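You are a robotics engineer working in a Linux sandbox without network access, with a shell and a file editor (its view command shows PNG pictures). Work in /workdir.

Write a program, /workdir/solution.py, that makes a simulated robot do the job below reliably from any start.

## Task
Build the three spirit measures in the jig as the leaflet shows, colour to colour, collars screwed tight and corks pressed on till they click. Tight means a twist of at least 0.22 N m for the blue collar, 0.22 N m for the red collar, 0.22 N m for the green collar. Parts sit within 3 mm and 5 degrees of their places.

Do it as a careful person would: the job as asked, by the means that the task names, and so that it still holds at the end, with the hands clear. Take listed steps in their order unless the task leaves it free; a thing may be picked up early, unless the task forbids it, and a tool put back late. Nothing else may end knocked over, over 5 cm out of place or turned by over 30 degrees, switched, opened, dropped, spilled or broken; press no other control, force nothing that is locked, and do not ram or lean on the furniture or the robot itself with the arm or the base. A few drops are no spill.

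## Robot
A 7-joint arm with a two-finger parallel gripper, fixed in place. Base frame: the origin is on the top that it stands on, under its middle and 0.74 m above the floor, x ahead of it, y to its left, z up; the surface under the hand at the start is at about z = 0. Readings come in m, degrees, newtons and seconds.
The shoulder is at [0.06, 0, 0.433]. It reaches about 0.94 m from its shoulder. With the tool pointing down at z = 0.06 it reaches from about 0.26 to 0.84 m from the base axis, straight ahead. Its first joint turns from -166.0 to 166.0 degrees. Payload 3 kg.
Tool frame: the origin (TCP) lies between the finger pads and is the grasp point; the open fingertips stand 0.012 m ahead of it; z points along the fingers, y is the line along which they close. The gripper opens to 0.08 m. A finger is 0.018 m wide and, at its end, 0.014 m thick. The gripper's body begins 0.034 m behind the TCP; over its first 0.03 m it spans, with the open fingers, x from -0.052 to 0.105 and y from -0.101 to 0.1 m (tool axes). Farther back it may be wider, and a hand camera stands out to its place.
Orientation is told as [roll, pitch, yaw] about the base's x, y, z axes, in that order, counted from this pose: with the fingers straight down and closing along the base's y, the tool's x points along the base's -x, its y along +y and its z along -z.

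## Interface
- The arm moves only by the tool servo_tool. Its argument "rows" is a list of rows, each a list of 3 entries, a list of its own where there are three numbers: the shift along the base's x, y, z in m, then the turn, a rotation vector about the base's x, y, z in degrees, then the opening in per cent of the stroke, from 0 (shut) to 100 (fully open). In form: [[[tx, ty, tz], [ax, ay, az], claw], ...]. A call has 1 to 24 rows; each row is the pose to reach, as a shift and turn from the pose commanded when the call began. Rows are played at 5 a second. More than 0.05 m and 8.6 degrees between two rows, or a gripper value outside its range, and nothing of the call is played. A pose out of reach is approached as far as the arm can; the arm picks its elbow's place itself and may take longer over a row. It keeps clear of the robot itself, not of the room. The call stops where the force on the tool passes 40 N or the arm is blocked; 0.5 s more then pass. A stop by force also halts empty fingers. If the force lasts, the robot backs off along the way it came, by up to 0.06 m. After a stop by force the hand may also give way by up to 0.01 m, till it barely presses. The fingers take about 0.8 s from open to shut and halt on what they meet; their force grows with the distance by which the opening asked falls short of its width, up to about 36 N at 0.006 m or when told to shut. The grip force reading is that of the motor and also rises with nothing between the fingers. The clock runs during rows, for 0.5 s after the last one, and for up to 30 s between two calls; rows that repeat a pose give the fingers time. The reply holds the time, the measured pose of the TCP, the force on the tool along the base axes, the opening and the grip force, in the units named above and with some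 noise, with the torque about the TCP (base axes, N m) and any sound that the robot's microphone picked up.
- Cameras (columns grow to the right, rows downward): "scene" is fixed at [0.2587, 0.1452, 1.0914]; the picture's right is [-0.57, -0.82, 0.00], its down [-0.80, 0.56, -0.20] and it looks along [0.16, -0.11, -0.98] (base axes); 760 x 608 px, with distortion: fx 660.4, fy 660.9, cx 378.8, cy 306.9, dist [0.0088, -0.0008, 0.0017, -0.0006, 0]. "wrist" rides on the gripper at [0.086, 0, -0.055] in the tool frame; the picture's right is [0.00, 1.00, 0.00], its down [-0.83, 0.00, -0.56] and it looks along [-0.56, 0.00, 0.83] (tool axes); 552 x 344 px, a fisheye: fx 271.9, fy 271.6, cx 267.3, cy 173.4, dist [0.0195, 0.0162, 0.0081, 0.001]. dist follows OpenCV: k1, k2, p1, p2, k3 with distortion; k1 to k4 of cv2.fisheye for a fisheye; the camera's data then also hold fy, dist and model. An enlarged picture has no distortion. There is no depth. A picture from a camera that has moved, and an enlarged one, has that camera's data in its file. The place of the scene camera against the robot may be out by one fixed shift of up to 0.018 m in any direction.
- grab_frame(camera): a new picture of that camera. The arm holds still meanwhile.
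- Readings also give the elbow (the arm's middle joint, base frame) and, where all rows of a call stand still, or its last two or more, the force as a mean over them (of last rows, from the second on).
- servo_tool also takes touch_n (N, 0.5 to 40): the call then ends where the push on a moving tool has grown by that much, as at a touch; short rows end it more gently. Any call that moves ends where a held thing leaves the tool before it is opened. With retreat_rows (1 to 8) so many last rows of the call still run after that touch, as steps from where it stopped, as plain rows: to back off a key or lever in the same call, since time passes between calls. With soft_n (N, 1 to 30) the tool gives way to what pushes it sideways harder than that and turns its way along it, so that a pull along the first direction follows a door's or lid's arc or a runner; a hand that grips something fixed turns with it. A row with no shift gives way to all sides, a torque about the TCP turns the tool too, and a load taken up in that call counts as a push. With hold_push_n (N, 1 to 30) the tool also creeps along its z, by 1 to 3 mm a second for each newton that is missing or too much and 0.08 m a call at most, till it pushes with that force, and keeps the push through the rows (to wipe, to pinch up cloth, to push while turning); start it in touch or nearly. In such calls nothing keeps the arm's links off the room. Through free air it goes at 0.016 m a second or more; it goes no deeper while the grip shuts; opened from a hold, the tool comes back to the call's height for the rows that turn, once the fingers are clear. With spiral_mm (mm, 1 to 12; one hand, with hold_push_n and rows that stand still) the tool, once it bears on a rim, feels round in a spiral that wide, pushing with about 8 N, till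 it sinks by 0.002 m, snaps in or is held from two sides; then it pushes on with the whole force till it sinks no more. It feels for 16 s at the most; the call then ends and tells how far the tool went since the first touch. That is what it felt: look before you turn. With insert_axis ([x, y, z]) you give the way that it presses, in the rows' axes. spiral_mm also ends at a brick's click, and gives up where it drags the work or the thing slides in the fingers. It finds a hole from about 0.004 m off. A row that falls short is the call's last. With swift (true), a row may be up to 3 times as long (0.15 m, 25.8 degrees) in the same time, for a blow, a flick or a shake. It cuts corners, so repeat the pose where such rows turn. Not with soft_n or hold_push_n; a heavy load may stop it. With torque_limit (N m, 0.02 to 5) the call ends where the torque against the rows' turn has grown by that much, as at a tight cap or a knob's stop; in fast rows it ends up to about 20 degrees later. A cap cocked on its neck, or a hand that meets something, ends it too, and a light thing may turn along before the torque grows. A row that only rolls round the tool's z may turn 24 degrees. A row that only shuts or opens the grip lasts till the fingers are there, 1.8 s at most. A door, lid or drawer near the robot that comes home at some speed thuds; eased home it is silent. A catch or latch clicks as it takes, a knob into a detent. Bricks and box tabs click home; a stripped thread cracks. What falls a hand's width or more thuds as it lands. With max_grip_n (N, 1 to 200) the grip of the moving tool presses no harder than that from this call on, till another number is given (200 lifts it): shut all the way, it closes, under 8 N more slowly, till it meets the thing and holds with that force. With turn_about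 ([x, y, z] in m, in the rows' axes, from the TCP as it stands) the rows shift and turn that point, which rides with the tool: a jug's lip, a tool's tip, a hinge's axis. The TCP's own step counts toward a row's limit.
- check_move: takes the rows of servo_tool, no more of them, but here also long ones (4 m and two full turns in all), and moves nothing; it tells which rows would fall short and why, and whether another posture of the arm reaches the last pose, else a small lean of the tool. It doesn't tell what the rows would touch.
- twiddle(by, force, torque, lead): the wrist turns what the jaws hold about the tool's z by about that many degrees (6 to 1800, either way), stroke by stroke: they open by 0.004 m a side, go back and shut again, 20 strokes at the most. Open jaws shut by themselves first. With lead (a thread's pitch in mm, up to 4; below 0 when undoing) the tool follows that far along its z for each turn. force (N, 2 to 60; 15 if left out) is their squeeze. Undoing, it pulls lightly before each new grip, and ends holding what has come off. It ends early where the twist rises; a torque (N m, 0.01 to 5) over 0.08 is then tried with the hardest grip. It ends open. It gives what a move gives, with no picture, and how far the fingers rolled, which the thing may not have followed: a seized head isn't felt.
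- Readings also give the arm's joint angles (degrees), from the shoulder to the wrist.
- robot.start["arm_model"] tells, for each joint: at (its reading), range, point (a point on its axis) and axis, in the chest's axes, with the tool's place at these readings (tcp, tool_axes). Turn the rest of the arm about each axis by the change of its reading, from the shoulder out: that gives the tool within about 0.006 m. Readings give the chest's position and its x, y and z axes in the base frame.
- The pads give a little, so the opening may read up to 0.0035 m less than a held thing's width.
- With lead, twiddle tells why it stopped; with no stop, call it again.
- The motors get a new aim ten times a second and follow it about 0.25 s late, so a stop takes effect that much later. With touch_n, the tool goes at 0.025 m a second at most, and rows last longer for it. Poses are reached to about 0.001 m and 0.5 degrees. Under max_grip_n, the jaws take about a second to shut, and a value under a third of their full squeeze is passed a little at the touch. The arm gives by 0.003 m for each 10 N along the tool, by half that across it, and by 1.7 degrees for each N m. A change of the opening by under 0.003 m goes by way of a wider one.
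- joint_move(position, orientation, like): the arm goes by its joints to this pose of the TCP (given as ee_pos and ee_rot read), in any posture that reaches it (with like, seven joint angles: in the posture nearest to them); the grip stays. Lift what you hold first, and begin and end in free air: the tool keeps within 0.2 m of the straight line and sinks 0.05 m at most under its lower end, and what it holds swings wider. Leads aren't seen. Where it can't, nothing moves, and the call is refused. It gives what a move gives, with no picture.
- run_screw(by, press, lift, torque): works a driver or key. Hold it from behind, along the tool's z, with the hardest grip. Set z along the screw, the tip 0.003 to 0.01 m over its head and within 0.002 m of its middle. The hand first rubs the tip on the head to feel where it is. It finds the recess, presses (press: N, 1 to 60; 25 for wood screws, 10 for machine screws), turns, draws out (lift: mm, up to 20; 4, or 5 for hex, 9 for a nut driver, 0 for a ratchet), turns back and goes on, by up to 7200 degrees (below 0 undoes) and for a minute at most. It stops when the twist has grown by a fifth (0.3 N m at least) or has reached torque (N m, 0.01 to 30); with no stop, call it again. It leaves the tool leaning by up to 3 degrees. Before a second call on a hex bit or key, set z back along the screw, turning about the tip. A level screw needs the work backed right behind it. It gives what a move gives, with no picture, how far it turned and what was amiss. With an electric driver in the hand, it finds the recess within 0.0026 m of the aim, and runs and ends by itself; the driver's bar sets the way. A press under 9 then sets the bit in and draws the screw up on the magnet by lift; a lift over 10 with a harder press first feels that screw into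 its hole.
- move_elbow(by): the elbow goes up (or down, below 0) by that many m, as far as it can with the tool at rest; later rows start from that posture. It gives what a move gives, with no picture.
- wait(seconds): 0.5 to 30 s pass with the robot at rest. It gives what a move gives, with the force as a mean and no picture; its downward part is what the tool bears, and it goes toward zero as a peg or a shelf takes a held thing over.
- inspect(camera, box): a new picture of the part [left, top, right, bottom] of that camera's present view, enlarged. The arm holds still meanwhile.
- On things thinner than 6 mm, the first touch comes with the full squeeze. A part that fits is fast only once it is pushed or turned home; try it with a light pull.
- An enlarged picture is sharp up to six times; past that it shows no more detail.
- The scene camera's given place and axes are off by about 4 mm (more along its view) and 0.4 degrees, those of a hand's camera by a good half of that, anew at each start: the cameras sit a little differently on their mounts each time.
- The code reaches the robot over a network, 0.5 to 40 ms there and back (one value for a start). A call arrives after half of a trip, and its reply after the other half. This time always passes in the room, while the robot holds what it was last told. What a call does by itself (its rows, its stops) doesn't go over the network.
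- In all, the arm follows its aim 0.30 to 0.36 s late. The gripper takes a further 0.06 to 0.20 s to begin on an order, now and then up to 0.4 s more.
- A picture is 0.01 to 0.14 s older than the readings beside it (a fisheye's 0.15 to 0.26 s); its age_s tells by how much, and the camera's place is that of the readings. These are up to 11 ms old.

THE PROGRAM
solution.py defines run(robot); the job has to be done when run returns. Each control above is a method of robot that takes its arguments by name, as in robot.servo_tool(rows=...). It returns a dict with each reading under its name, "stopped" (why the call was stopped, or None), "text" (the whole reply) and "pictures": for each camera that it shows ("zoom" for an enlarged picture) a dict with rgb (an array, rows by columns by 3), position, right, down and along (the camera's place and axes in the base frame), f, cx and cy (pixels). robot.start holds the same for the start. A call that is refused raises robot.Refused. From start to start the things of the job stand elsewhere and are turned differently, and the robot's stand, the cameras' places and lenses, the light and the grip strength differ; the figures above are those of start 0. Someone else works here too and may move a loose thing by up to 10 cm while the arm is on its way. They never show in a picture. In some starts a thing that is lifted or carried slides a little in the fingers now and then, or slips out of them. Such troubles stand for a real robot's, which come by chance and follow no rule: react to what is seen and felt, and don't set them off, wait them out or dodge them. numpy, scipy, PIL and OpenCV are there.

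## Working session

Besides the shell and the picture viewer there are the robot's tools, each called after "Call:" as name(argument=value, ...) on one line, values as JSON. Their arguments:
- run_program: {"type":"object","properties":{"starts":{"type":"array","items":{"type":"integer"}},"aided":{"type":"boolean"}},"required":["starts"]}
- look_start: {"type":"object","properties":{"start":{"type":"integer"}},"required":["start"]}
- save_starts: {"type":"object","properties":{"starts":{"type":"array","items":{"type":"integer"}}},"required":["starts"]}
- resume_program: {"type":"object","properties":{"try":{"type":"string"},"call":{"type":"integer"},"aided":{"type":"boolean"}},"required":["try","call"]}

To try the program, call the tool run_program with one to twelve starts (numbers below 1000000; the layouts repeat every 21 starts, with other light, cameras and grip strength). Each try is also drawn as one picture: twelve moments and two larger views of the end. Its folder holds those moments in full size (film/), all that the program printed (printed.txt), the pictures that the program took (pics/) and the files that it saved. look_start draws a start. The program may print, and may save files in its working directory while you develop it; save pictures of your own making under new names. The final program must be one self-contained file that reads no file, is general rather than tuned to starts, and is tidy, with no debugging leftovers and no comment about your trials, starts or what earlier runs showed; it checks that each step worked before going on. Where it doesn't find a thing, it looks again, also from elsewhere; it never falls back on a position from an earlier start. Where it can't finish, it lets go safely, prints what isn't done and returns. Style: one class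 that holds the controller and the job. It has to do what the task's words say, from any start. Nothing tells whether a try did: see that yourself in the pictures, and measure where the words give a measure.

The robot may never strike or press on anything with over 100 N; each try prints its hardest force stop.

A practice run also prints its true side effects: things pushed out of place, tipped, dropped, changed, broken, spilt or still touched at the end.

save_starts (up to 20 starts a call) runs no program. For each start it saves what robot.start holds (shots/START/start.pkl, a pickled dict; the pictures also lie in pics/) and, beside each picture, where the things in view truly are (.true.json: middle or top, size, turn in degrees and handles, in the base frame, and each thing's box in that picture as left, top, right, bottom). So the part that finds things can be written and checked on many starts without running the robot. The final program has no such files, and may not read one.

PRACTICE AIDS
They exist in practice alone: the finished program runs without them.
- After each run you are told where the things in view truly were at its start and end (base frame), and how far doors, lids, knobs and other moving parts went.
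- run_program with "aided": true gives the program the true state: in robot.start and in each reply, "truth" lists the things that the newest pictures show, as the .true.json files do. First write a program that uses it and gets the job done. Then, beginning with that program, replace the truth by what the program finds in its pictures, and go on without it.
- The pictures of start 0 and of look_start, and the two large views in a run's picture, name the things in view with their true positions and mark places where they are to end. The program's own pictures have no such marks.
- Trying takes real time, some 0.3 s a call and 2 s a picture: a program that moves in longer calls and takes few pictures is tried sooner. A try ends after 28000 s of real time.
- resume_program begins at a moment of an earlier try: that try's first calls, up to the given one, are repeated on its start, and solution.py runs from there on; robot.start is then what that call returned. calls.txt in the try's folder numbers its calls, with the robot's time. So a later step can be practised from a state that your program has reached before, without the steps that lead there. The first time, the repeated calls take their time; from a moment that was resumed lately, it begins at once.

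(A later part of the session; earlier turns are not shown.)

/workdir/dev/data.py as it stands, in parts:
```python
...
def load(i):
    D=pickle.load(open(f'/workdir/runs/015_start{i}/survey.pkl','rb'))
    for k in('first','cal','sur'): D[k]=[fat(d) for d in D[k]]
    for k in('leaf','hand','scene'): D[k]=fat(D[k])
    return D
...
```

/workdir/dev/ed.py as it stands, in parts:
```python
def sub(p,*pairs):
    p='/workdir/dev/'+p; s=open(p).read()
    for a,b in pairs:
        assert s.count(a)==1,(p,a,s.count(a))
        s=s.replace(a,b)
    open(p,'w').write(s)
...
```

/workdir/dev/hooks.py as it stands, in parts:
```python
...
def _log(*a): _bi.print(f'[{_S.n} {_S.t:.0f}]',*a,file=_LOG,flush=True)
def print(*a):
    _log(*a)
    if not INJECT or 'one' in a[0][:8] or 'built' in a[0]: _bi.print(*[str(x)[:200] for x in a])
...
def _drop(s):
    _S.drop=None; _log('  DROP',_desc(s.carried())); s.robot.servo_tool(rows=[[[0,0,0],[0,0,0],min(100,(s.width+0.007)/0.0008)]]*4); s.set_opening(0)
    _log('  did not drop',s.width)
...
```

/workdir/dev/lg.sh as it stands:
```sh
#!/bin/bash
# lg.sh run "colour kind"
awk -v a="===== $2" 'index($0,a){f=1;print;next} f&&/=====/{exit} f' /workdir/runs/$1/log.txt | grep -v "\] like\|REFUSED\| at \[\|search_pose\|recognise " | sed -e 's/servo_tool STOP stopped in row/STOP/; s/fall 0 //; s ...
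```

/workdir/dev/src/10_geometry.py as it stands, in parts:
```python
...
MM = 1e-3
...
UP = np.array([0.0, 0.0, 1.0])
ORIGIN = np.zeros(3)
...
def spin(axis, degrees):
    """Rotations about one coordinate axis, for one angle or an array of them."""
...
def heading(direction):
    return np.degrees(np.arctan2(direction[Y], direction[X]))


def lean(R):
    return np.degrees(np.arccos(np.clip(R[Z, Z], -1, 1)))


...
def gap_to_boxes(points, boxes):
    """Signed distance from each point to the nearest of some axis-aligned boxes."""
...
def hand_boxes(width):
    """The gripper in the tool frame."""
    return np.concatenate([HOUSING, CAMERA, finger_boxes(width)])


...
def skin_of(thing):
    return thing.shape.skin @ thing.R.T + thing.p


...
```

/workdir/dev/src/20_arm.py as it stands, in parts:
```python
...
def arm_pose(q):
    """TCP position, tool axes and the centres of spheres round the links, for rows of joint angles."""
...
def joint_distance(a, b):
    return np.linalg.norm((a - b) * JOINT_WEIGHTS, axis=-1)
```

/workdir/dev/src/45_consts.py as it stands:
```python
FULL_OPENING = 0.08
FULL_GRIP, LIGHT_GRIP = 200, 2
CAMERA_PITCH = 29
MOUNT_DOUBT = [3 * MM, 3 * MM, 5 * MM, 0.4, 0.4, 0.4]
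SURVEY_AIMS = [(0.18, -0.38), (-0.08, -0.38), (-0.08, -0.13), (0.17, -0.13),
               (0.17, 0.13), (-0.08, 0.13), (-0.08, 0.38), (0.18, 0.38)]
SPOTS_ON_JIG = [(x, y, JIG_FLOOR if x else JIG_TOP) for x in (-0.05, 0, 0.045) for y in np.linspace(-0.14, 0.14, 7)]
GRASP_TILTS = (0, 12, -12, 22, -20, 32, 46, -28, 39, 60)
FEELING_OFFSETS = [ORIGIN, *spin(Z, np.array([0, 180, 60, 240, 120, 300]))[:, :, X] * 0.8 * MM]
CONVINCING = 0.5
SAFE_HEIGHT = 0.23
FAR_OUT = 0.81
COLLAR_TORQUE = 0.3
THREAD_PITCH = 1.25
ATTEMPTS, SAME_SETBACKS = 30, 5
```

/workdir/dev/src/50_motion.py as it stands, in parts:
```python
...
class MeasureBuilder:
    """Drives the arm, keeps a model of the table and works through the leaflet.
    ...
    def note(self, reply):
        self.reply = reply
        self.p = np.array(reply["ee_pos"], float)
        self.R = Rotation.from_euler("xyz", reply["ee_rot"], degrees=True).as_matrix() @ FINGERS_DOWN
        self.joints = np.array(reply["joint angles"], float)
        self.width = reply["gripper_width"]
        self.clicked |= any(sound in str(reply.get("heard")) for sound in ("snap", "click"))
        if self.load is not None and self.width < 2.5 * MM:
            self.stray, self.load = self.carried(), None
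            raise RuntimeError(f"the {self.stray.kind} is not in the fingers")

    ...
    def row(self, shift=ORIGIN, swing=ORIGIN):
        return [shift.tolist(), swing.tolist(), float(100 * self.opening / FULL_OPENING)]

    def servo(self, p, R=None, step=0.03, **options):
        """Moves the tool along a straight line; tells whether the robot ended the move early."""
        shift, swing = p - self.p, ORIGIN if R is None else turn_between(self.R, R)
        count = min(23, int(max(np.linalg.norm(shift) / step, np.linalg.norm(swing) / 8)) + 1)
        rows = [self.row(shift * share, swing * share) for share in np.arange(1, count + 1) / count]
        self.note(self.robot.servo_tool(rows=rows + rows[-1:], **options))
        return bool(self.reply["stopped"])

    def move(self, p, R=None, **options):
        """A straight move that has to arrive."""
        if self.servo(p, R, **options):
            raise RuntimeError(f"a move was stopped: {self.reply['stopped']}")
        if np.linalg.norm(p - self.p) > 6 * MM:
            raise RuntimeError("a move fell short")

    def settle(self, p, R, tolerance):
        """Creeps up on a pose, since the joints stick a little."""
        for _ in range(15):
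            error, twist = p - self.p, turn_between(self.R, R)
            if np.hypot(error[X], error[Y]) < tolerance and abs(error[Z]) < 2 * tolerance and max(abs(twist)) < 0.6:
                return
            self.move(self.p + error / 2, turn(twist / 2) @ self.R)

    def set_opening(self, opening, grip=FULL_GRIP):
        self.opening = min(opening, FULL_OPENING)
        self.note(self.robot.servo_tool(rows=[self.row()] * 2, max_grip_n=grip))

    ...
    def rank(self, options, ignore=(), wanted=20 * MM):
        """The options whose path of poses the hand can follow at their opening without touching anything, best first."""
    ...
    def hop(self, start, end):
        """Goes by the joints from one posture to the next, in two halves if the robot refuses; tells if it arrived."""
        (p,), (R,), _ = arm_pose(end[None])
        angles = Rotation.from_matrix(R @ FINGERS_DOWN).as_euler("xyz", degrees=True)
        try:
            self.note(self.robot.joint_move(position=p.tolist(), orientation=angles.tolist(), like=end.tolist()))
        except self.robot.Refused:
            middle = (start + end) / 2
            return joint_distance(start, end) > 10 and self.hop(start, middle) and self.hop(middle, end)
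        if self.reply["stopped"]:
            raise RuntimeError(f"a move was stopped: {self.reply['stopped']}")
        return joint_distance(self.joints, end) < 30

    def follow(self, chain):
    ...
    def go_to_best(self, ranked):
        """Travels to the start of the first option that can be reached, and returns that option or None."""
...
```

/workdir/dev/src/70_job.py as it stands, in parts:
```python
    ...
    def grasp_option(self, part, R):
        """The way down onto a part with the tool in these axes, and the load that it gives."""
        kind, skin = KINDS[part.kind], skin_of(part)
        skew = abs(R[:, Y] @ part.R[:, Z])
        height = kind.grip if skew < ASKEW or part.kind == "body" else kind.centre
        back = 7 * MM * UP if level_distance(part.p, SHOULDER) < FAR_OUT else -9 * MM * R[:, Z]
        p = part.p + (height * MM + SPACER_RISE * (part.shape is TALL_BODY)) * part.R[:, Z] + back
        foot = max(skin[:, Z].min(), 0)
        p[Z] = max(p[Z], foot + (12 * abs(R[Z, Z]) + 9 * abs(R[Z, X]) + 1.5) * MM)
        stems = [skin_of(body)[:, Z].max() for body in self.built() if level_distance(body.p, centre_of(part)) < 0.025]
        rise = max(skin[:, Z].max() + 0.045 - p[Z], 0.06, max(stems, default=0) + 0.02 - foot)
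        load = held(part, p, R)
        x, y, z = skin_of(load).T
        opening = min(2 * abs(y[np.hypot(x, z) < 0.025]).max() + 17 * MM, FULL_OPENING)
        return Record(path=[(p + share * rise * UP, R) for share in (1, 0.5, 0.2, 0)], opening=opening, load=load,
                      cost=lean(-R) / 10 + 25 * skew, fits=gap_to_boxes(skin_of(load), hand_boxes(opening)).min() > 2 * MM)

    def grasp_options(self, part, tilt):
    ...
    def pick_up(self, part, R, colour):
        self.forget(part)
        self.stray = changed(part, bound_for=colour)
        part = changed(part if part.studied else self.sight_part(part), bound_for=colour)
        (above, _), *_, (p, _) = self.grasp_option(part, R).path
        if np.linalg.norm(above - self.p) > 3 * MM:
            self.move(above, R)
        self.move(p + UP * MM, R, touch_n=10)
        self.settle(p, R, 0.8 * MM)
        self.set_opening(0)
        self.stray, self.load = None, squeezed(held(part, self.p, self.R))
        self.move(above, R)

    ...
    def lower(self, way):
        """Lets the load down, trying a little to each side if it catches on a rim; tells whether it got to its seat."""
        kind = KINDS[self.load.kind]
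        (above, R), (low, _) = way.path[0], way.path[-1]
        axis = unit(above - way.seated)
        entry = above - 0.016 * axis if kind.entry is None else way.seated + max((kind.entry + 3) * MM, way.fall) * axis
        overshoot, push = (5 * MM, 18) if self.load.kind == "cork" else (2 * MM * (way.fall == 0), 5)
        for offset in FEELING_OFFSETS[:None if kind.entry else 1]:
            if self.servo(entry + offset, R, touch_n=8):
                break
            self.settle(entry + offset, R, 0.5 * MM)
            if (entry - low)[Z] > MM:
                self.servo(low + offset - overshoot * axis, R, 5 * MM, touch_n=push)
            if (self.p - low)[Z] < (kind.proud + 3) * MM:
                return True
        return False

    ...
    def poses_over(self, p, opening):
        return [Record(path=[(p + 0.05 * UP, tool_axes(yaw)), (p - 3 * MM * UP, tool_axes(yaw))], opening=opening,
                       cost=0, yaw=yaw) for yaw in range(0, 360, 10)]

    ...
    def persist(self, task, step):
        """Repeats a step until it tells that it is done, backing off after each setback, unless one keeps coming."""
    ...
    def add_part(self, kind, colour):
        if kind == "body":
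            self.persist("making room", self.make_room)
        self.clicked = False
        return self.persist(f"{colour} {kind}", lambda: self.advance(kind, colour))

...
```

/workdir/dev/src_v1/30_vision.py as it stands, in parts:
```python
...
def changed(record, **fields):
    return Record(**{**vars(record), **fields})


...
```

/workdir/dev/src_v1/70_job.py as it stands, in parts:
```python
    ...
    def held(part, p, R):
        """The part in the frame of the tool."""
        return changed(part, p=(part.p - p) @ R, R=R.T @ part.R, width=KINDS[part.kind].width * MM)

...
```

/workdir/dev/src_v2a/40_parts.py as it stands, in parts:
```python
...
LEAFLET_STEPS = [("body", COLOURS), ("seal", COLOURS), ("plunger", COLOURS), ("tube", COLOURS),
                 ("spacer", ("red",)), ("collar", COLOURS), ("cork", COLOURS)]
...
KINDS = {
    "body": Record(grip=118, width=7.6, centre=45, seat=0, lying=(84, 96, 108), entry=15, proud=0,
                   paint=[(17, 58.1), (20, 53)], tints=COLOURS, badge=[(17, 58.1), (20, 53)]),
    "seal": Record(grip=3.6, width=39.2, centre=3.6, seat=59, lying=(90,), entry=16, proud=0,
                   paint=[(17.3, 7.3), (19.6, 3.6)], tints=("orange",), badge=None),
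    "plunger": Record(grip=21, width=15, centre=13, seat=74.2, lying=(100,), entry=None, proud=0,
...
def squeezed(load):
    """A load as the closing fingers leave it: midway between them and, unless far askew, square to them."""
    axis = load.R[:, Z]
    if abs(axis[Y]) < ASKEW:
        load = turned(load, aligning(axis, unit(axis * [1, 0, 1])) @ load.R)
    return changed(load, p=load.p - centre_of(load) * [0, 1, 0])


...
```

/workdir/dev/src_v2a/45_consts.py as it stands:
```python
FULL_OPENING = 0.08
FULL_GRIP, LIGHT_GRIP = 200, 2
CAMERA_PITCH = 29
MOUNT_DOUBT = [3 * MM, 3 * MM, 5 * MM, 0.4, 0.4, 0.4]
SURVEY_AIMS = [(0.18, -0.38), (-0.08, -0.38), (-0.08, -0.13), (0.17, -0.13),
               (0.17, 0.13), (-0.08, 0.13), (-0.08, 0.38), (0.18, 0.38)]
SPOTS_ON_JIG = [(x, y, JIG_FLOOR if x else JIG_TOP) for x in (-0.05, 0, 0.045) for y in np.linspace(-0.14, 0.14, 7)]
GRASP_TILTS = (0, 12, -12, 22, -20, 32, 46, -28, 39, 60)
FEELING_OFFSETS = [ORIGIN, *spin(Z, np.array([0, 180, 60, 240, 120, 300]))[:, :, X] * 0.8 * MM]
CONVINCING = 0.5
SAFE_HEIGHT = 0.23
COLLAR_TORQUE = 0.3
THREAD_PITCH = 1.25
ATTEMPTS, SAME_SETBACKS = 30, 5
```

```bash
cd /workdir/dev; python - <<'E'
from ed import *
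sub('src/50_motion.py',("""        (p,), (R,), _ = arm_pose(end[None])
        angles""","""        (p,), (R,), links = arm_pose(end[None])
        angles"""),
("        return joint_distance(self.joints, end) < 30\n","        return np.linalg.norm(arm_pose(self.joints[None])[2] - links, axis=-1).max() < 0.1\n"))
sub('src/70_job.py',("""        for offset in FEELING_OFFSETS[:None if kind.entry else 1]:
""","""        around = spin(Z, FEELING_BEARINGS + 30 * self.load.tries)[:, :, X] * (1 + self.load.tries) * 0.4 * MM
        for offset in [ORIGIN, *around] if kind.entry else [ORIGIN]:
"""))
sub('src/45_consts.py',("FEELING_OFFSETS = [ORIGIN, *spin(Z, np.array([0, 180, 60, 240, 120, 300]))[:, :, X] * 0.8 * MM]","FEELING_BEARINGS = np.array([0, 180, 60, 240, 120, 300])"))
E
cat > exp8.py <<'E'


def EXPERIMENT(b):
    b.persist('stock',b.take_stock)
    g=np.random.default_rng(_S.seed); done=set(); low=MeasureBuilder.lower
    def lower(s,way):
        k=s.load.kind; key=(k,s.load.bound_for)
        if key not in done and k in('seal','tube','spacer','cork','collar','body'):
            done.add(key); (above,R)=way.path[0]; kind=KINDS[k]
            if k=='cork':
                s.servo(way.seated+9*MM*UP,R,touch_n=3); return True
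            if k=='collar': return low(s,way)
            off=spin(Z,g.uniform(0,360))[:,X]*g.uniform(1.5,3)*MM; h=max((kind.entry+g.uniform(2,10))*MM,way.fall)
            _log('  OFFSET',off.round(4),h); s.servo(way.seated+h*UP+off,R,touch_n=3); _drop(s)
        return low(s,way)
    MeasureBuilder.lower=lower
    def check(colour):
        stack=b.stacks[colour]; p=stack[-1].p+15*MM*UP
        way=b.go_to_best(b.rank(b.poses_over(p,0.056),stack)); above,R=way.path[0]; b.set_opening(0.056); b.move(p,R); b.settle(p,R,0.8*MM); b.set_opening(0); out=[]
        y0=heading(b.R[:,X])
        for i in range(14):
            b.note(b.robot.servo_tool(rows=[b.row(swing=np.array([0,0,-1.0]))]*4)); tz=b.reply['torque'][2]; out.append((round((heading(b.R[:,X])-y0+180)%360-180,1),tz))
            if abs(tz)>0.27: break
        _bi.print('torque check',colour,[(float(a),t) for a,t in out]); b.set_opening(0.056); b.move(above)
    for kind,colours in LEAFLET_STEPS:
        for colour in colours:
            if colour=='red' or (colour=='green' and kind in('body','seal','tube')):
                if not b.add_part(kind,colour): _bi.print('FAILED',kind,colour); return
                if kind=='collar': check(colour)
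    b.persist('letting go',b.clear_hand)
E
python build.py exp8.py x=1
```

```text
(no output)
```

Call:
run_program(starts=[2,5,6,8])

```text
start 2: the program ran to its end; ended at 1607 s after 690 calls; force stops 0; side effects: none; picture: runs/037_start2/film.png
truly, at the start (base frame, m): blue valve body middle [0.556, 0.557, 0.075], turned -84.0 degrees; seal ring middle [0.404, 0.255, 0.004], turned -97.0 degrees; plunger middle [0.334, 0.408, 0.013], turned 42.0 degrees; sight tube middle [0.47, 0.304, 0.022], turned 156.0 degrees; red valve body middle [0.378, 0.667, 0.082], turned 180.0 degrees; seal ring middle [0.578, 0.645, 0.004], turned -175.0 degrees; plunger middle [0.224, 0.621, 0.013], turned 135.0 degrees; sight tube middle [0.33, -0.228, 0.022], turned 24.0 degrees; spacer ring middle [0.338, 0.332, 0.011], turned -71.0 degrees; green valve body middle [0.39, 0.564, 0.075], turned -50.0 degrees; seal ring middle [0.394, 0.48, 0.004], turned 19.0 degrees; plunger middle [0.155, 0.658, 0.013], turned -11.0 degrees; sight tube middle [0.47, 0.11, 0.022], turned -19.0 degrees; blue collar middle [0.299, -0.045, 0.007], turned 139.0 degrees; blue cork middle [0.29, 0.114, 0.015], turned 108.0 degrees; red collar middle [0.436, 0.021, 0.007], turned 71.0 degrees
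truly, at the end (base frame, m): blue valve body middle [0.556, 0.557, 0.075], turned -84.0 degrees; seal ring middle [0.304, 0.318, 0.027], turned 79.0 degrees; plunger middle [0.334, 0.408, 0.013], turned 42.0 degrees; sight tube middle [0.47, 0.304, 0.022], turned 156.0 degrees; red valve body middle [0.334, 0.308, 0.023], turned -101.0 degrees; seal ring middle [0.578, 0.645, 0.004], turned -175.0 degrees; plunger middle [0.224, 0.621, 0.013], turned 135.0 degrees; green valve body middle [0.265, 0.205, 0.083], turned -90.0 degrees; seal ring middle [0.394, 0.48, 0.004], turned 19.0 degrees; plunger middle [0.155, 0.658, 0.013], turned -11.0 degrees
FAILED seal red
real 2487 s cpu 886

start 5: the program ran to its end; ended at 1676 s after 751 calls; force stops 2, the hardest at 45 N; side effects: none; picture: runs/037_start5/film.png
truly, at the start (base frame, m): blue valve body middle [0.572, 0.043, 0.075], turned 139.0 degrees; seal ring middle [0.596, -0.069, 0.004], turned -111.0 degrees; plunger middle [0.508, 0.174, 0.013], turned -64.0 degrees; sight tube middle [0.08, -0.41, 0.022], turned 12.0 degrees; red valve body middle [0.781, 0.02, 0.082], turned -130.0 degrees; seal ring middle [0.686, 0.247, 0.004], turned 131.0 degrees; plunger middle [0.459, -0.053, 0.013], turned -54.0 degrees; sight tube middle [0.185, -0.204, 0.022], turned 63.0 degrees; spacer ring middle [0.413, -0.117, 0.011], turned -98.0 degrees; green valve body middle [0.637, 0.152, 0.075], turned -101.0 degrees; seal ring middle [0.643, 0.308, 0.004], turned -40.0 degrees; plunger middle [0.566, 0.199, 0.013], turned -167.0 degrees; sight tube middle [0.276, -0.311, 0.022], turned 173.0 degrees; blue collar middle [0.129, -0.266, 0.007], turned 9.0 degrees; blue cork middle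 [0.417, -0.206, 0.015], turned 52.0 degrees; red collar middle [0.264, 0.104, 0.007], turned 34.0 degrees
truly, at the end (base frame, m): blue valve body middle [0.572, 0.043, 0.075], turned 139.0 degrees; seal ring middle [0.364, -0.01, 0.071], turned -136.0 degrees; plunger middle [0.508, 0.174, 0.013], turned -64.0 degrees; sight tube middle [0.08, -0.41, 0.022], turned 12.0 degrees; red valve body middle [0.364, -0.01, 0.09], turned 45.0 degrees; plunger middle [0.459, -0.053, 0.013], turned -54.0 degrees; spacer ring middle [0.413, -0.117, 0.011], turned -98.0 degrees; seal ring middle [0.643, 0.308, 0.004], turned -40.0 degrees; plunger middle [0.566, 0.199, 0.013], turned -167.0 degrees; blue cork middle [0.417, -0.206, 0.015], turned 52.0 degrees; red collar middle [0.264, 0.104, 0.007], turned 34.0 degrees; green collar middle [0.39, 0.243, 0.007], turned 23.0 degrees; green cork middle [0.508, -0.15, 0.015], turned 175.0 degrees
FAILED seal green
real 2858 s cpu 1154

start 6: the program ran to its end; ended at 2571 s after 1023 calls; force stops 2, the hardest at 42 N; side effects: none; picture: runs/037_start6/film.png
truly, at the start (base frame, m): blue valve body middle [0.269, 0.575, 0.075], turned -33.0 degrees; seal ring middle [0.407, 0.166, 0.004], turned 135.0 degrees; plunger middle [0.499, 0.598, 0.013], turned -117.0 degrees; sight tube middle [0.465, -0.119, 0.022], turned -24.0 degrees; red valve body middle [0.448, 0.474, 0.082], turned 66.0 degrees; seal ring middle [0.079, 0.425, 0.004], turned 164.0 degrees; plunger middle [0.151, 0.255, 0.013], turned -25.0 degrees; sight tube middle [0.319, -0.004, 0.022], turned -89.0 degrees; spacer ring middle [0.386, 0.061, 0.011], turned -51.0 degrees; green valve body middle [0.049, 0.334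, 0.075], turned -111.0 degrees; seal ring middle [0.314, 0.408, 0.004], turned 18.0 degrees; plunger middle [0.204, 0.459, 0.013], turned 174.0 degrees; sight tube middle [0.344, -0.08, 0.022], turned -25.0 degrees; blue collar middle [0.242, -0.043, 0.007], turned -63.0 degrees; blue cork middle [0.373, 0.282, 0.015], turned -167.0 degrees; red collar middle [0.32, -0.184, 0.007], turned 175.0 degrees
truly, at the end (base frame, m): blue valve body middle [0.269, 0.575, 0.075], turned -33.0 degrees; seal ring middle [0.267, 0.2, 0.026], turned -55.0 degrees; plunger middle [0.499, 0.598, 0.013], turned -117.0 degrees; red valve body middle [0.386, 0.403, 0.025], turned -10.0 degrees; seal ring middle [0.079, 0.425, 0.004], turned 164.0 degrees; plunger middle [0.451, 0.351, 0.013], turned -92.0 degrees; sight tube middle [0.319, -0.004, 0.022], turned -89.0 degrees; green valve body middle [0.265, 0.105, 0.083], turned 90.0 degrees; seal ring middle [0.314, 0.408, 0.004], turned 18.0 degrees; plunger middle [0.204, 0.459, 0.013], turned 174.0 degrees; sight tube middle [0.344, -0.08, 0.022], turned -25.0 degrees; blue collar middle [0.242, -0.043, 0.007], turned -63.0 degrees; blue cork middle [0.404, 0.319, 0.015], turned 162.0 degrees; red collar middle [0.32, -0.184, 0.007], turned 175.0 degrees; red cork middle [0.464, 0.083, 0.015], turned -54.0 degrees; green cork middle [0.193, -0.234, 0.015], turned -155.0 degrees
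FAILED seal red
real 4650 s cpu 2394

start 8: the program ran to its end; ended at 1338 s after 636 calls; force stops 10, the hardest at 47 N; side effects: ms seal gin is still touched; ms body whisky is still touched; picture: runs/037_start8/film.png
truly, at the start (base frame, m): blue valve body middle [0.227, 0.606, 0.075], turned 164.0 degrees; seal ring middle [0.349, 0.536, 0.004], turned 172.0 degrees; plunger middle [0.37, 0.417, 0.013], turned 129.0 degrees; sight tube middle [0.354, 0.222, 0.022], turned 90.0 degrees; red valve body middle [0.574, 0.598, 0.082], turned 131.0 degrees; seal ring middle [0.173, 0.741, 0.004], turned 10.0 degrees; plunger middle [0.141, 0.4, 0.013], turned -61.0 degrees; sight tube middle [0.156, 0.249, 0.022], turned -167.0 degrees; spacer ring middle [0.285, -0.189, 0.011], turned 27.0 degrees; green valve body middle [0.439, 0.78, 0.075], turned 96.0 degrees; seal ring middle [0.341, 0.614, 0.004], turned 150.0 degrees; plunger middle [0.351, 0.333, 0.013], turned 10.0 degrees; sight tube middle [0.556, 0.048, 0.022], turned -128.0 degrees; blue collar middle [0.333, 0.035, 0.007], turned 7.0 degrees; blue cork middle [0.398, 0.003, 0.015], turned -134.0 degrees; red collar middle [0.465, 0.134, 0.007], turned -14.0 degrees
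truly, at the end (base frame, m): blue valve body middle [0.227, 0.606, 0.075], turned 164.0 degrees; seal ring middle [0.104, 0.46, 0.088], turned 179.0 degrees; red valve body middle [0.168, 0.53, 0.082], turned -131.0 degrees; seal ring middle [0.173, 0.741, 0.004], turned 10.0 degrees; plunger middle [0.141, 0.4, 0.013], turned -61.0 degrees; sight tube middle [0.105, 0.302, 0.022], turned -167.0 degrees; spacer ring middle [0.285, -0.189, 0.011], turned 27.0 degrees; green valve body middle [0.266, 0.205, 0.083], turned -91.0 degrees; seal ring middle [0.341, 0.614, 0.004], turned 150.0 degrees; sight tube middle [0.556, 0.048, 0.022], turned -128.0 degrees; blue collar middle [0.333, 0.035, 0.007], turned 7.0 degrees; blue cork middle [0.398, 0.003, 0.015], turned -134.0 degrees; red collar middle [0.465, 0.134, 0.007], turned -14.0 degrees; red cork middle [0.479, -0.053, 0.015], turned 18.0 degrees; green collar middle [0.302, -0.042, 0.007], turned 160.0 degrees
FAILED seal red
real 2135 s cpu 671
```

```bash
cd /workdir/dev; for r in 2 8; do ./lg.sh 037_start$r "red seal" 150 | grep -v "carry \|STOP.*touch" | head -52; done
```

```text
[212 390] ===== red seal call 212
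[212 390] -- attempt 1 call 212
[215 419] way fetch 139 cost 8.5 gap 9 tilt 46 [17 36 6 134 71 45 16]
[218 422] fit019 sight_part seal p [404.5 255.2 0. ] d [-0.1 -0.1 0. ] rot [0. 0. 0.] sup 0.92
[228 441] way deliver 16 cost 0.4 gap 34 tilt 46 [33 17 13 134 16 72 16]
[230 443] fit020 measure_load seal p [-11.8 0.1 11.1] d [0.3 0.1 -0.2] rot [-0.1 -0.1 -0. ] sup 0.96
[230 443] fit021 measure_body body p [265. 300. 8.] d [-0.4 0.2 0. ] rot [0.1 0. 0.1] sup 0.73
[230 443] OFFSET [-0.0013 0.0014 0. ] 0.02360486616465855
[231 449] DROP seal [263, 301, 94] lean 0
[233 452] did not drop 0.007
[235 455] red seal: the seal caught on its way down
[237 456] -- attempt 2 call 237
[239 459] way deliver 16 cost 0.1 gap 34 tilt 46 [33 18 13 134 16 72 16]
[241 460] fit022 measure_load seal p [-11.9 0.1 11.1] d [-0. 0. -0.1] rot [0. -0.1 0. ] sup 0.47
[241 460] fit023 measure_load seal p [-20.5 2.1 17.8] d [-8.7 2.1 6.6] rot [-13.5 -11.3 -13.6] sup 0.75
[241 460] no way deliver 0
[248 472] way set_down 147 cost 1.3 gap 16 tilt 54 [55 43 16 118 23 66 22]
[249 473] let go seal [102, 420, 75] lean 19 force [-0.1, -0.6, 1.5] w 0.0067
[263 496] candidates 3 ['seal'] 11 ['seal [106, 445, 4] lean 0 0.58', 'seal [201, 330, 28] lean 90 0.05', 'seal [198, 278, 28] lean 90 -0.01', 'seal [
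[273 535] fit024 study seal p [97.6 446.1 9.6] d [-8.5 0.9 9.6] rot [14.1 -1.5 -0.3] sup 0.27
[299 587] candidates 8 ['seal'] 54 ['seal [93, 447, 4] lean 0 0.32', 'seal [200, 298, 28] lean 90 0.22', 'seal [118, 400, 20] lean 90 0.09', 'seal [20
[310 637] fit025 study seal p [86.6 448.7 16. ] d [-6.2 2. 16. ] rot [-1.3 60.3 -69.7] sup 0.54
[310 637] -- attempt 3 call 310
[311 666] way fetch 5 cost 1.7 gap 28 tilt 0 [88 31 -1 143 3 7 -59]
[327 689] way deliver 18 cost 1.1 gap 38 tilt 56 fall 5 [75 26 -8 126 -17 82 -14]
[329 690] fit026 measure_load seal p [-2.2 0. 9.6] d [0.6 0. -0.2] rot [-0. 0.4 -0. ] sup 0.30
[329 690] fit027 measure_load seal p [4.7 -0.6 6.6] d [7.5 -0.6 -3.2] rot [10.8 9.3 14.9] sup 0.34
[329 690] red seal: the seal was not made out in the fingers
[331 693] -- attempt 4 call 331
[333 697] way deliver 18 cost 0.8 gap 38 tilt 56 fall 5 [75 26 -8 126 -17 82 -14]
[335 698] fit028 measure_load seal p [-2.6 0. 9.8] d [0.2 0. -0. ] rot [0. 0.3 0. ] sup 0.32
[335 698] fit029 measure_load seal p [-3.3 -0.1 9.1] d [-0.5 -0.1 -0.7] rot [0.8 -8.3 1.2] sup 0.41
[337 703] way deliver 19 cost 0.1 gap 23 tilt 64 [72 31 -5 120 -18 91 -14]
[339 704] fit030 measure_load seal p [-3.5 -0.1 9.2] d [-0.2 0. 0.1] rot [-0. 0.1 -0. ] sup 0.40
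[339 704] fit031 measure_load seal p [-3.6 -0.1 9.3] d [-0.3 0. 0.1] rot [-0.2 -0. -0.4] sup 0.40
[339 704] fit032 measure_body body p [264.9 300.4 8. ] d [-0. 0.4 0. ] rot [-0.2 -0. 0. ] sup 0.22
[354 730] let go seal [266, 298, 72] lean 0 force [0.3, -0.2, -1.6] w 0.037
[359 736] fit033 glance_at seal p [265.1 300.4 67. ] d [0. 0.5 0. ] rot [-0.5 0.1 -0. ] sup 0.16
[372 755] fit034 search_measure seal p [264.7 294.3 81.3] d [-0.3 -5.7 2.3] rot [-17.9 -3.6 -0.2] sup 0.19
[372 755] fit035 fit_on_seat seal p [264.8 300. 66.9] d [-0.2 0. -0.1] rot [-0.2 -0.8 0. ] sup 0.23
[383 777] candidates 3 ['seal'] 26 ['seal [390, 474, 20] lean 90 0.25', 'seal [300, 305, 28] lean 90 0.13', 'seal [350, 297, 4] lean 0 0.02', 'seal [1
[408 840] candidates 8 ['seal'] 47 ['seal [200, 300, 28] lean 90 0.25', 'seal [379, 288, 20] lean 90 0.23', 'seal [201, 278, 28] lean 90 0.12', 'seal 
[423 896] fit036 study seal p [202. 308.4 19.2] d [5.3 8.6 -8.4] rot [7. -17.3 1.2] sup 0.31
[436 940] fit037 study seal p [374.4 276.2 31.3] d [-1.4 -9.7 11.7] rot [-10.4 17.8 11.6] sup 0.29
[436 940] red seal: the seal was not found again
[439 960] -- attempt 5 call 439
[451 979] fit038 search_measure seal p [272.1 299.1 76.1] d [7.1 -0.8 -2.9] rot [13.8 -35.9 0.7] sup 0.22
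[451 979] fit039 fit_on_seat seal p [264.9 299.9 66.7] d [-0.1 0. -0.3] rot [1.3 -0.9 -0. ] sup 0.20
[462 1003] candidates 3 ['seal'] 27 ['seal [361, 294, 4] lean 0 0.13', 'seal [366, 270, 20] lean 90 -0.06', 'seal [146, 175, 20] lean 90 -0.08', 'seal
[487 1065] candidates 8 ['seal'] 49 ['seal [353, 294, 4] lean 0 0.21', 'seal [201, 278, 28] lean 90 0.15', 'seal [202, 298, 28] lean 90 0.04', 'seal [
[499 1115] fit040 study seal p [360. 290.3 20.3] d [7.3 -3.9 20.3] rot [-50.4 -70. 1.3] sup 0.41
[499 1115] red seal: the seal was not found again
[187 404] ===== red seal call 187
[187 404] -- attempt 1 call 187
[190 425] way fetch 364 cost 7.6 gap 9 tilt 46 [48 53 3 95 50 59 37]
[193 427] fit016 sight_part seal p [348.9 536.1 0. ] d [0. 0. 0.] rot [0. 0. 0.] sup 0.97
[205 447] way deliver 16 cost 0.4 gap 40 tilt 46 [48 19 4 131 7 76 7]
[207 448] fit017 measure_load seal p [-11.8 -0.1 11.4] d [0.6 -0.1 -0.6] rot [0.2 0.2 0. ] sup 0.96
[207 448] fit018 measure_body body p [265. 299.6 8. ] d [0.2 -0.4 0. ] rot [0.1 -0. 0.3] sup 0.77
[207 448] OFFSET [-0.0021 -0.0018 0. ] 0.02082691891406988
[208 454] DROP seal [264, 299, 91] lean 0
[210 457] did not drop 0.007
[237 486] red seal: the seal caught on its way down
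[239 487] -- attempt 2 call 239
[241 490] way deliver 16 cost 0.1 gap 39 tilt 46 [47 19 5 131 7 75 7]
[243 492] fit019 measure_load seal p [-11.2 -0. 12.2] d [0.7 0. 0.7] rot [0. 0.9 0. ] sup 0.68
[243 492] fit020 measure_body body p [265.2 299.7 8. ] d [0.2 0. 0. ] rot [-0.1 0.1 0.1] sup 0.30
[272 528] red seal: the seal caught on its way down
[274 529] -- attempt 3 call 274
[276 531] way deliver 16 cost 0.1 gap 39 tilt 45 [47 18 5 132 7 74 7]
[278 532] fit021 measure_load seal p [-10.6 -0. 12.4] d [0.5 -0. 0.2] rot [-0. 0.4 -0. ] sup 0.82
[278 532] fit022 measure_body body p [265.1 299.7 8. ] d [0.1 0. 0. ] rot [-0.1 0.1 0.3] sup 0.32
[303 564] red seal: the seal caught on its way down
[305 565] -- attempt 4 call 305
[314 576] joint_move STOP the force on the tool passed its limit at 40 N (the readings are from None [0.1079, 0.4991, 0.0892] [1.0, -0.3, -0.1] 0.0069
[314 576] red seal: a move was stopped: the force on the tool passed its limit at 40 N (the readings are from after the stop); the commanded pose is n
[316 578] -- attempt 5 call 316
[321 586] joint_move STOP the force on the tool passed its limit at 40 N (the readings are from None [0.1066, 0.463, 0.0892] [-0.5, 0.3, 2.4] 0.007
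[321 586] red seal: a move was stopped: the force on the tool passed its limit at 40 N (the readings are from after the stop); the commanded pose is n
[323 587] -- attempt 6 call 323
[328 594] joint_move STOP the force on the tool passed its limit at 40 N (the readings are from None [0.1057, 0.4618, 0.0892] [-0.4, 0.6, 0.0] 0.007
[328 594] red seal: a move was stopped: the force on the tool passed its limit at 40 N (the readings are from after the stop); the commanded pose is n
[330 596] -- attempt 7 call 330
[335 604] joint_move STOP the force on the tool passed its limit at 40 N (the readings are from None [0.1055, 0.4619, 0.089] [0.3, 0.2, -0.3] 0.007
[335 604] red seal: a move was stopped: the force on the tool passed its limit at 40 N (the readings are from after the stop); the commanded pose is n
[337 605] -- attempt 8 call 337
[342 612] way set_down 112 cost 0.9 gap 14 tilt 42 [87 44 4 111 -24 65 -11]
[343 613] STOP 1: the force on the tool passed its limit at 47 N (the None [0.1051, 0.4646, 0.089] [-1.0, 0.3, 3.0] 0.007
[343 613] let go seal [105, 464, 76] lean 2 force [-1.0, 0.3, 3.0] w 0.007
[347 618] red seal: a move fell short
[350 622] -- attempt 9 call 350
[359 636] candidates 3 ['seal'] 12 ['seal [82, 452, 4] lean 0 0.32', 'seal [201, 331, 28] lean 90 0.05', 'seal [196, 325, 28] lean 90 -0.18', 'seal [3
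[384 696] candidates 8 ['seal'] 45 ['seal [201, 328, 28] lean 90 0.18', 'seal [88, 464, 4] lean 0 0.14', 'seal [201, 278, 28] lean 90 0.12', 'seal [20
[384 696] red seal: the seal was not found again
[386 728] -- attempt 10 call 386
[396 745] candidates 3 ['seal'] 10 ['seal [83, 451, 4] lean 0 0.40', 'seal [202, 326, 28] lean 90 0.12', 'seal [196, 322, 28] lean 90 -0.03', 'seal [2
[423 802] candidates 8 ['seal'] 42 ['seal [68, 463, 20] lean 90 0.27', 'seal [315, 323, 28] lean 90 -0.01', 'seal [217, 278, 28] lean 90 -0.05', 'seal
[433 847] fit023 study seal p [74.8 465. 19.5] d [8.3 5.4 -0.1] rot [145.5 76.4 -0.3] sup 0.19
[433 847] red seal: the seal was not found again
[436 865] -- attempt 11 call 436
[445 879] candidates 3 ['seal'] 13 ['seal [90, 498, 4] lean 0 0.43', 'seal [202, 330, 28] lean 90 0.21', 'seal [144, 400, 4] lean 0 -0.41', 'seal [284
[471 935] candidates 8 ['seal'] 39 ['seal [93, 500, 20] lean 90 0.40', 'seal [201, 274, 28] lean 90 0.06', 'seal [202, 321, 28] lean 90 -0.02', 'seal 
[483 986] fit024 study seal p [80.8 495.9 27. ] d [-8.1 -4.4 7.4] rot [1.1 -32.6 -1. ] sup 0.27
[483 986] red seal: the seal was not found again
```

```bash
cd /workdir/dev; ./lg.sh 037_start5 "red seal" 150 | grep -v "carry \|STOP.*touch" | head -30;  ./lg.sh 037_start5 "green seal" 150 | grep -v "carry \|STOP.*touch" | head -16; ./lg.sh 037_start6 "red seal" 150 | grep -v "carry \|STOP.*touch" | head -16; grep -h "RESULT" ../runs/037_*/log.txt
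```

```text
[316 706] ===== red seal call 316
[316 706] -- attempt 1 call 316
[320 727] way fetch 52 cost 13.0 gap 15 tilt 12 [0 39 -8 126 -29 12 -86]
[323 730] fit022 sight_part seal p [595.6 -68.5 0. ] d [0.2 -0.1 0. ] rot [0. 0. 0.] sup 0.92
[327 741] red seal: the seal is not in the fingers
[330 744] -- attempt 2 call 330
[339 757] candidates 3 ['seal'] 14 ['seal [613, -22, 4] lean 0 0.94', 'seal [434, -137, 20] lean 90 -0.23', 'seal [707, -51, 20] lean 90 -0.26', 'seal
[352 804] fit023 study seal p [614. -21.7 0.9] d [0.5 0.1 0.9] rot [0.2 -0.4 -46.1] sup 0.81
[352 804] -- attempt 3 call 352
[354 838] way fetch 54 cost 12.3 gap 16 tilt 12 [-4 42 1 113 7 36 16]
[369 859] way deliver 32 cost 10.3 gap 37 tilt 12 fall 58 [-9 -7 7 165 6 34 7]
[371 860] fit024 measure_load seal p [-3.8 -0.1 14.8] d [-0.3 -0.1 -0.4] rot [0.6 0.5 0. ] sup 0.89
[371 860] fit025 measure_body body p [364.5 -10.7 8. ] d [-0.1 -0.1 0. ] rot [-0. -0.1 0.3] sup 0.88
[371 860] OFFSET [0.0009 0.0023 0. ] 0.058
[372 864] DROP seal [367, -9, 128] lean 0
[374 867] did not drop 0.0069
[377 870] let go seal [364, -11, 128] lean 0 force [0.9, -2.4, 0.0] w 0.0068
[382 876] fit026 glance_at seal p [364.1 -10.7 65.2] d [-0.3 -0. -1.8] rot [0.9 -2. 0. ] sup 0.41
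[394 895] fit027 search_measure seal p [364. -9.6 76.1] d [-0.4 1.1 -2.9] rot [-21.1 14.4 0.2] sup 0.76
[394 895] fit028 fit_on_seat seal p [364. -10.3 66.8] d [-0.4 0.3 -0.2] rot [-0.7 -0.6 -0. ] sup 0.50
[394 895] -- attempt 4 call 394
[397 925] way fetch 10 cost 20.1 gap 6 tilt 46 [15 7 -1 150 -32 64 -17]
[408 944] way deliver 34 cost 10.7 gap 64 tilt 20 fall 63 [9 -2 -9 160 -9 42 -8]
[410 946] fit029 measure_load seal p [-6.4 -0. 8.5] d [-0.7 -0. -0. ] rot [-0.4 0.4 -0. ] sup 0.89
[410 946] fit030 measure_body body p [364.1 -10.3 8. ] d [-0.4 0.4 0. ] rot [-0. -0.2 0. ] sup 0.87
[417 956] let go seal [363, -10, 134] lean 0 force [-0.4, -0.6, -0.4] w 0.0382
[422 961] fit031 glance_at seal p [363.6 -10.3 67.8] d [-0.3 -0. 0.8] rot [2.9 -1.9 0. ] sup 0.54
[422 961] RESULT red seal drop None ok attempts 4 255s
[422 961] ===== green seal call 422
[422 961] -- attempt 1 call 422
[425 975] way fetch 379 cost 7.9 gap 9 tilt 46 [7 62 6 79 46 61 46]
[428 977] fit032 sight_part seal p [686.7 246.5 0. ] d [-0.2 -0. 0. ] rot [0. 0. 0.] sup 0.96
[449 1004] way deliver 8 cost 0.8 gap 34 tilt 46 [-20 5 -12 157 27 62 10]
[451 1005] fit033 measure_load seal p [-11.5 0. 12.3] d [0.4 0. -0.3] rot [-0.1 -0.3 -0. ] sup 0.96
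[451 1005] fit034 measure_body body p [297.2 -77.8 8. ] d [0.3 0.2 0. ] rot [0.1 0.1 0.4] sup 0.77
[451 1005] OFFSET [0.0012 -0.0013 0. ] 0.02470649877816217
[452 1010] DROP seal [298, -80, 96] lean 0
[454 1014] did not drop 0.0064
[456 1016] green seal: the seal caught on its way down
[458 1018] -- attempt 2 call 458
[460 1020] way deliver 8 cost 0.1 gap 33 tilt 46 [-20 6 -12 156 27 62 10]
[462 1021] fit035 measure_load seal p [-10.3 -0. 13.2] d [1.2 -0. 0.9] rot [-0. -0.1 -0. ] sup 0.59
[462 1021] fit036 measure_load seal p [-11.1 0.1 13. ] d [0.4 0.1 0.7] rot [-0.1 0. -0.1] sup 0.76
[462 1021] fit037 measure_body body p [297. -77.4 8. ] d [-0.2 0.5 0. ] rot [-0.2 -0. 0. ] sup 0.38
[323 771] ===== red seal call 323
[323 771] -- attempt 1 call 323
[326 788] way fetch 328 cost 8.5 gap 9 tilt 46 [49 37 -11 131 -32 52 -17]
[329 790] fit020 sight_part seal p [406.2 166. 0. ] d [-0. 0.1 0. ] rot [0. 0. 0.] sup 0.96
[339 807] way deliver 14 cost 0.3 gap 47 tilt 46 [50 10 -1 145 -8 70 -5]
[341 808] fit021 measure_load seal p [-11.5 0.2 10.6] d [0.4 0.2 -0.5] rot [0.1 -0. 0. ] sup 0.93
[341 808] fit022 measure_body body p [265.8 200.2 8. ] d [-0. 0.4 0. ] rot [0. -0.1 0.1] sup 0.72
[341 808] OFFSET [0.001 0.0021 0. ] 0.018774009387973304
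[342 813] DROP seal [264, 201, 89] lean 0
[344 821] did not drop 0.0177
[351 828] STOP 2: the force on the tool passed its limit at 42 N (the None [0.2662, 0.1999, 0.1035] [-0.1, -0.6, 0.2] 0.032
[351 828] red seal: a move was stopped: stopped in row 2: the force on the tool passed its limit at 42 N (the readings are from after the stop); the c
[353 830] -- attempt 2 call 353
[355 832] way deliver 14 cost 0.0 gap 46 tilt 46 [51 10 -2 146 -8 70 -5]
[357 833] fit023 measure_load seal p [-10.9 0.2 11.2] d [0.7 -0. 0.6] rot [0. -0.2 0. ] sup 0.39
[357 833] fit024 measure_load seal p [-15.9 -1.4 17.1] d [-4.3 -1.6 6.5] rot [9.5 -5.2 9.8] sup 0.51
[128 248] RESULT red body drop None ok attempts 2 147s
[212 390] RESULT green body drop None ok attempts 2 143s
[690 1606] RESULT red seal drop None FAILED attempts 8 1216s
[236 558] RESULT red body drop None ok attempts 3 449s
[316 706] RESULT green body drop None ok attempts 2 147s
[422 961] RESULT red seal drop None ok attempts 4 255s
[747 1676] RESULT green seal drop None FAILED attempts 8 715s
[253 629] RESULT red body drop None ok attempts 5 530s
[323 771] RESULT green body drop None ok attempts 2 141s
[1021 2570] RESULT red seal drop None FAILED attempts 13 1800s
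[140 332] RESULT red body drop None ok attempts 2 238s
[636 1338] RESULT red seal drop None FAILED attempts 18 934s
```

```bash
cd /workdir/dev; python - <<'E'
from ed import *
sub('src/50_motion.py',("""        if self.load is not None and self.width < 2.5 * MM:
""","""        if self.load and (self.width < self.load.least_width or "left the tool" in str(reply.get("stopped"))):
"""))
sub('src/70_job.py',("""        opening = min(2 * abs(y[np.hypot(x, z) < 0.025]).max() + 17 * MM, FULL_OPENING)
        return Record(path=[(p + share * rise * UP, R) for share in (1, 0.5, 0.2, 0)], opening=opening, load=load,
                      cost=lean(-R) / 10 + 25 * skew, fits=gap_to_boxes(skin_of(load), hand_boxes(opening)).min() > 2 * MM)
""","""        span = 2 * abs(y[np.hypot(x, z) < 0.025]).max()
        opening = min(span + 17 * MM, FULL_OPENING)
        fits = gap_to_boxes(skin_of(load), hand_boxes(opening)).min() > 2 * MM
        return Record(path=[(p + share * rise * UP, R) for share in (1, 0.5, 0.2, 0)], opening=opening, load=load,
                      span=span, fits=fits, cost=lean(-R) / 10 + 25 * skew)
"""),
("""        (above, _), *_, (p, _) = self.grasp_option(part, R).path
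""","""        way = self.grasp_option(part, R)
        (above, _), (p, _) = way.path[0], way.path[-1]
"""),
("""        self.stray, self.load = None, squeezed(held(part, self.p, self.R))
""","""        if self.width < 0.45 * way.span:
            raise RuntimeError(f"the fingers missed the {part.kind}")
        self.stray, self.load = None, changed(squeezed(held(part, self.p, self.R)), least_width=0.65 * self.width)
"""))
E
sed -i "s/k in('seal','tube','spacer','cork','collar','body')/k in('seal','tube','spacer','cork','collar')/" exp8.py; grep -n "def fit_pose" -A45 src/30_vision.py | grep -n "changed\|return"; grep -n "def best_shift" -A14 src/30_vision.py | grep "changed\|return"; python build.py exp8.py x=1
```

```text
12:152-        return changed(thing, p=thing.p + x[:3], R=turn(x[3:6]) @ thing.R, mount=x[6:], support=0.0)
16:156-        return np.concatenate([(project(remounted(view, trial.mount), points @ trial.R.T + trial.p) * normals).sum(1)
28:168-            return trial
36:176-    return changed(posed(x), support=float(np.mean(weight * (np.abs(gap - J @ step) < 1.5))))
40:180-    return max(fits, key=lambda fit: fit.support)
192-    return changed(thing, p=thing.p + shifts[match.argmax()], match=float(match.max()))
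197-    return best_shift([view], thing, table_grid(steps, steps).reshape(-1, 3), spacing, others)
```

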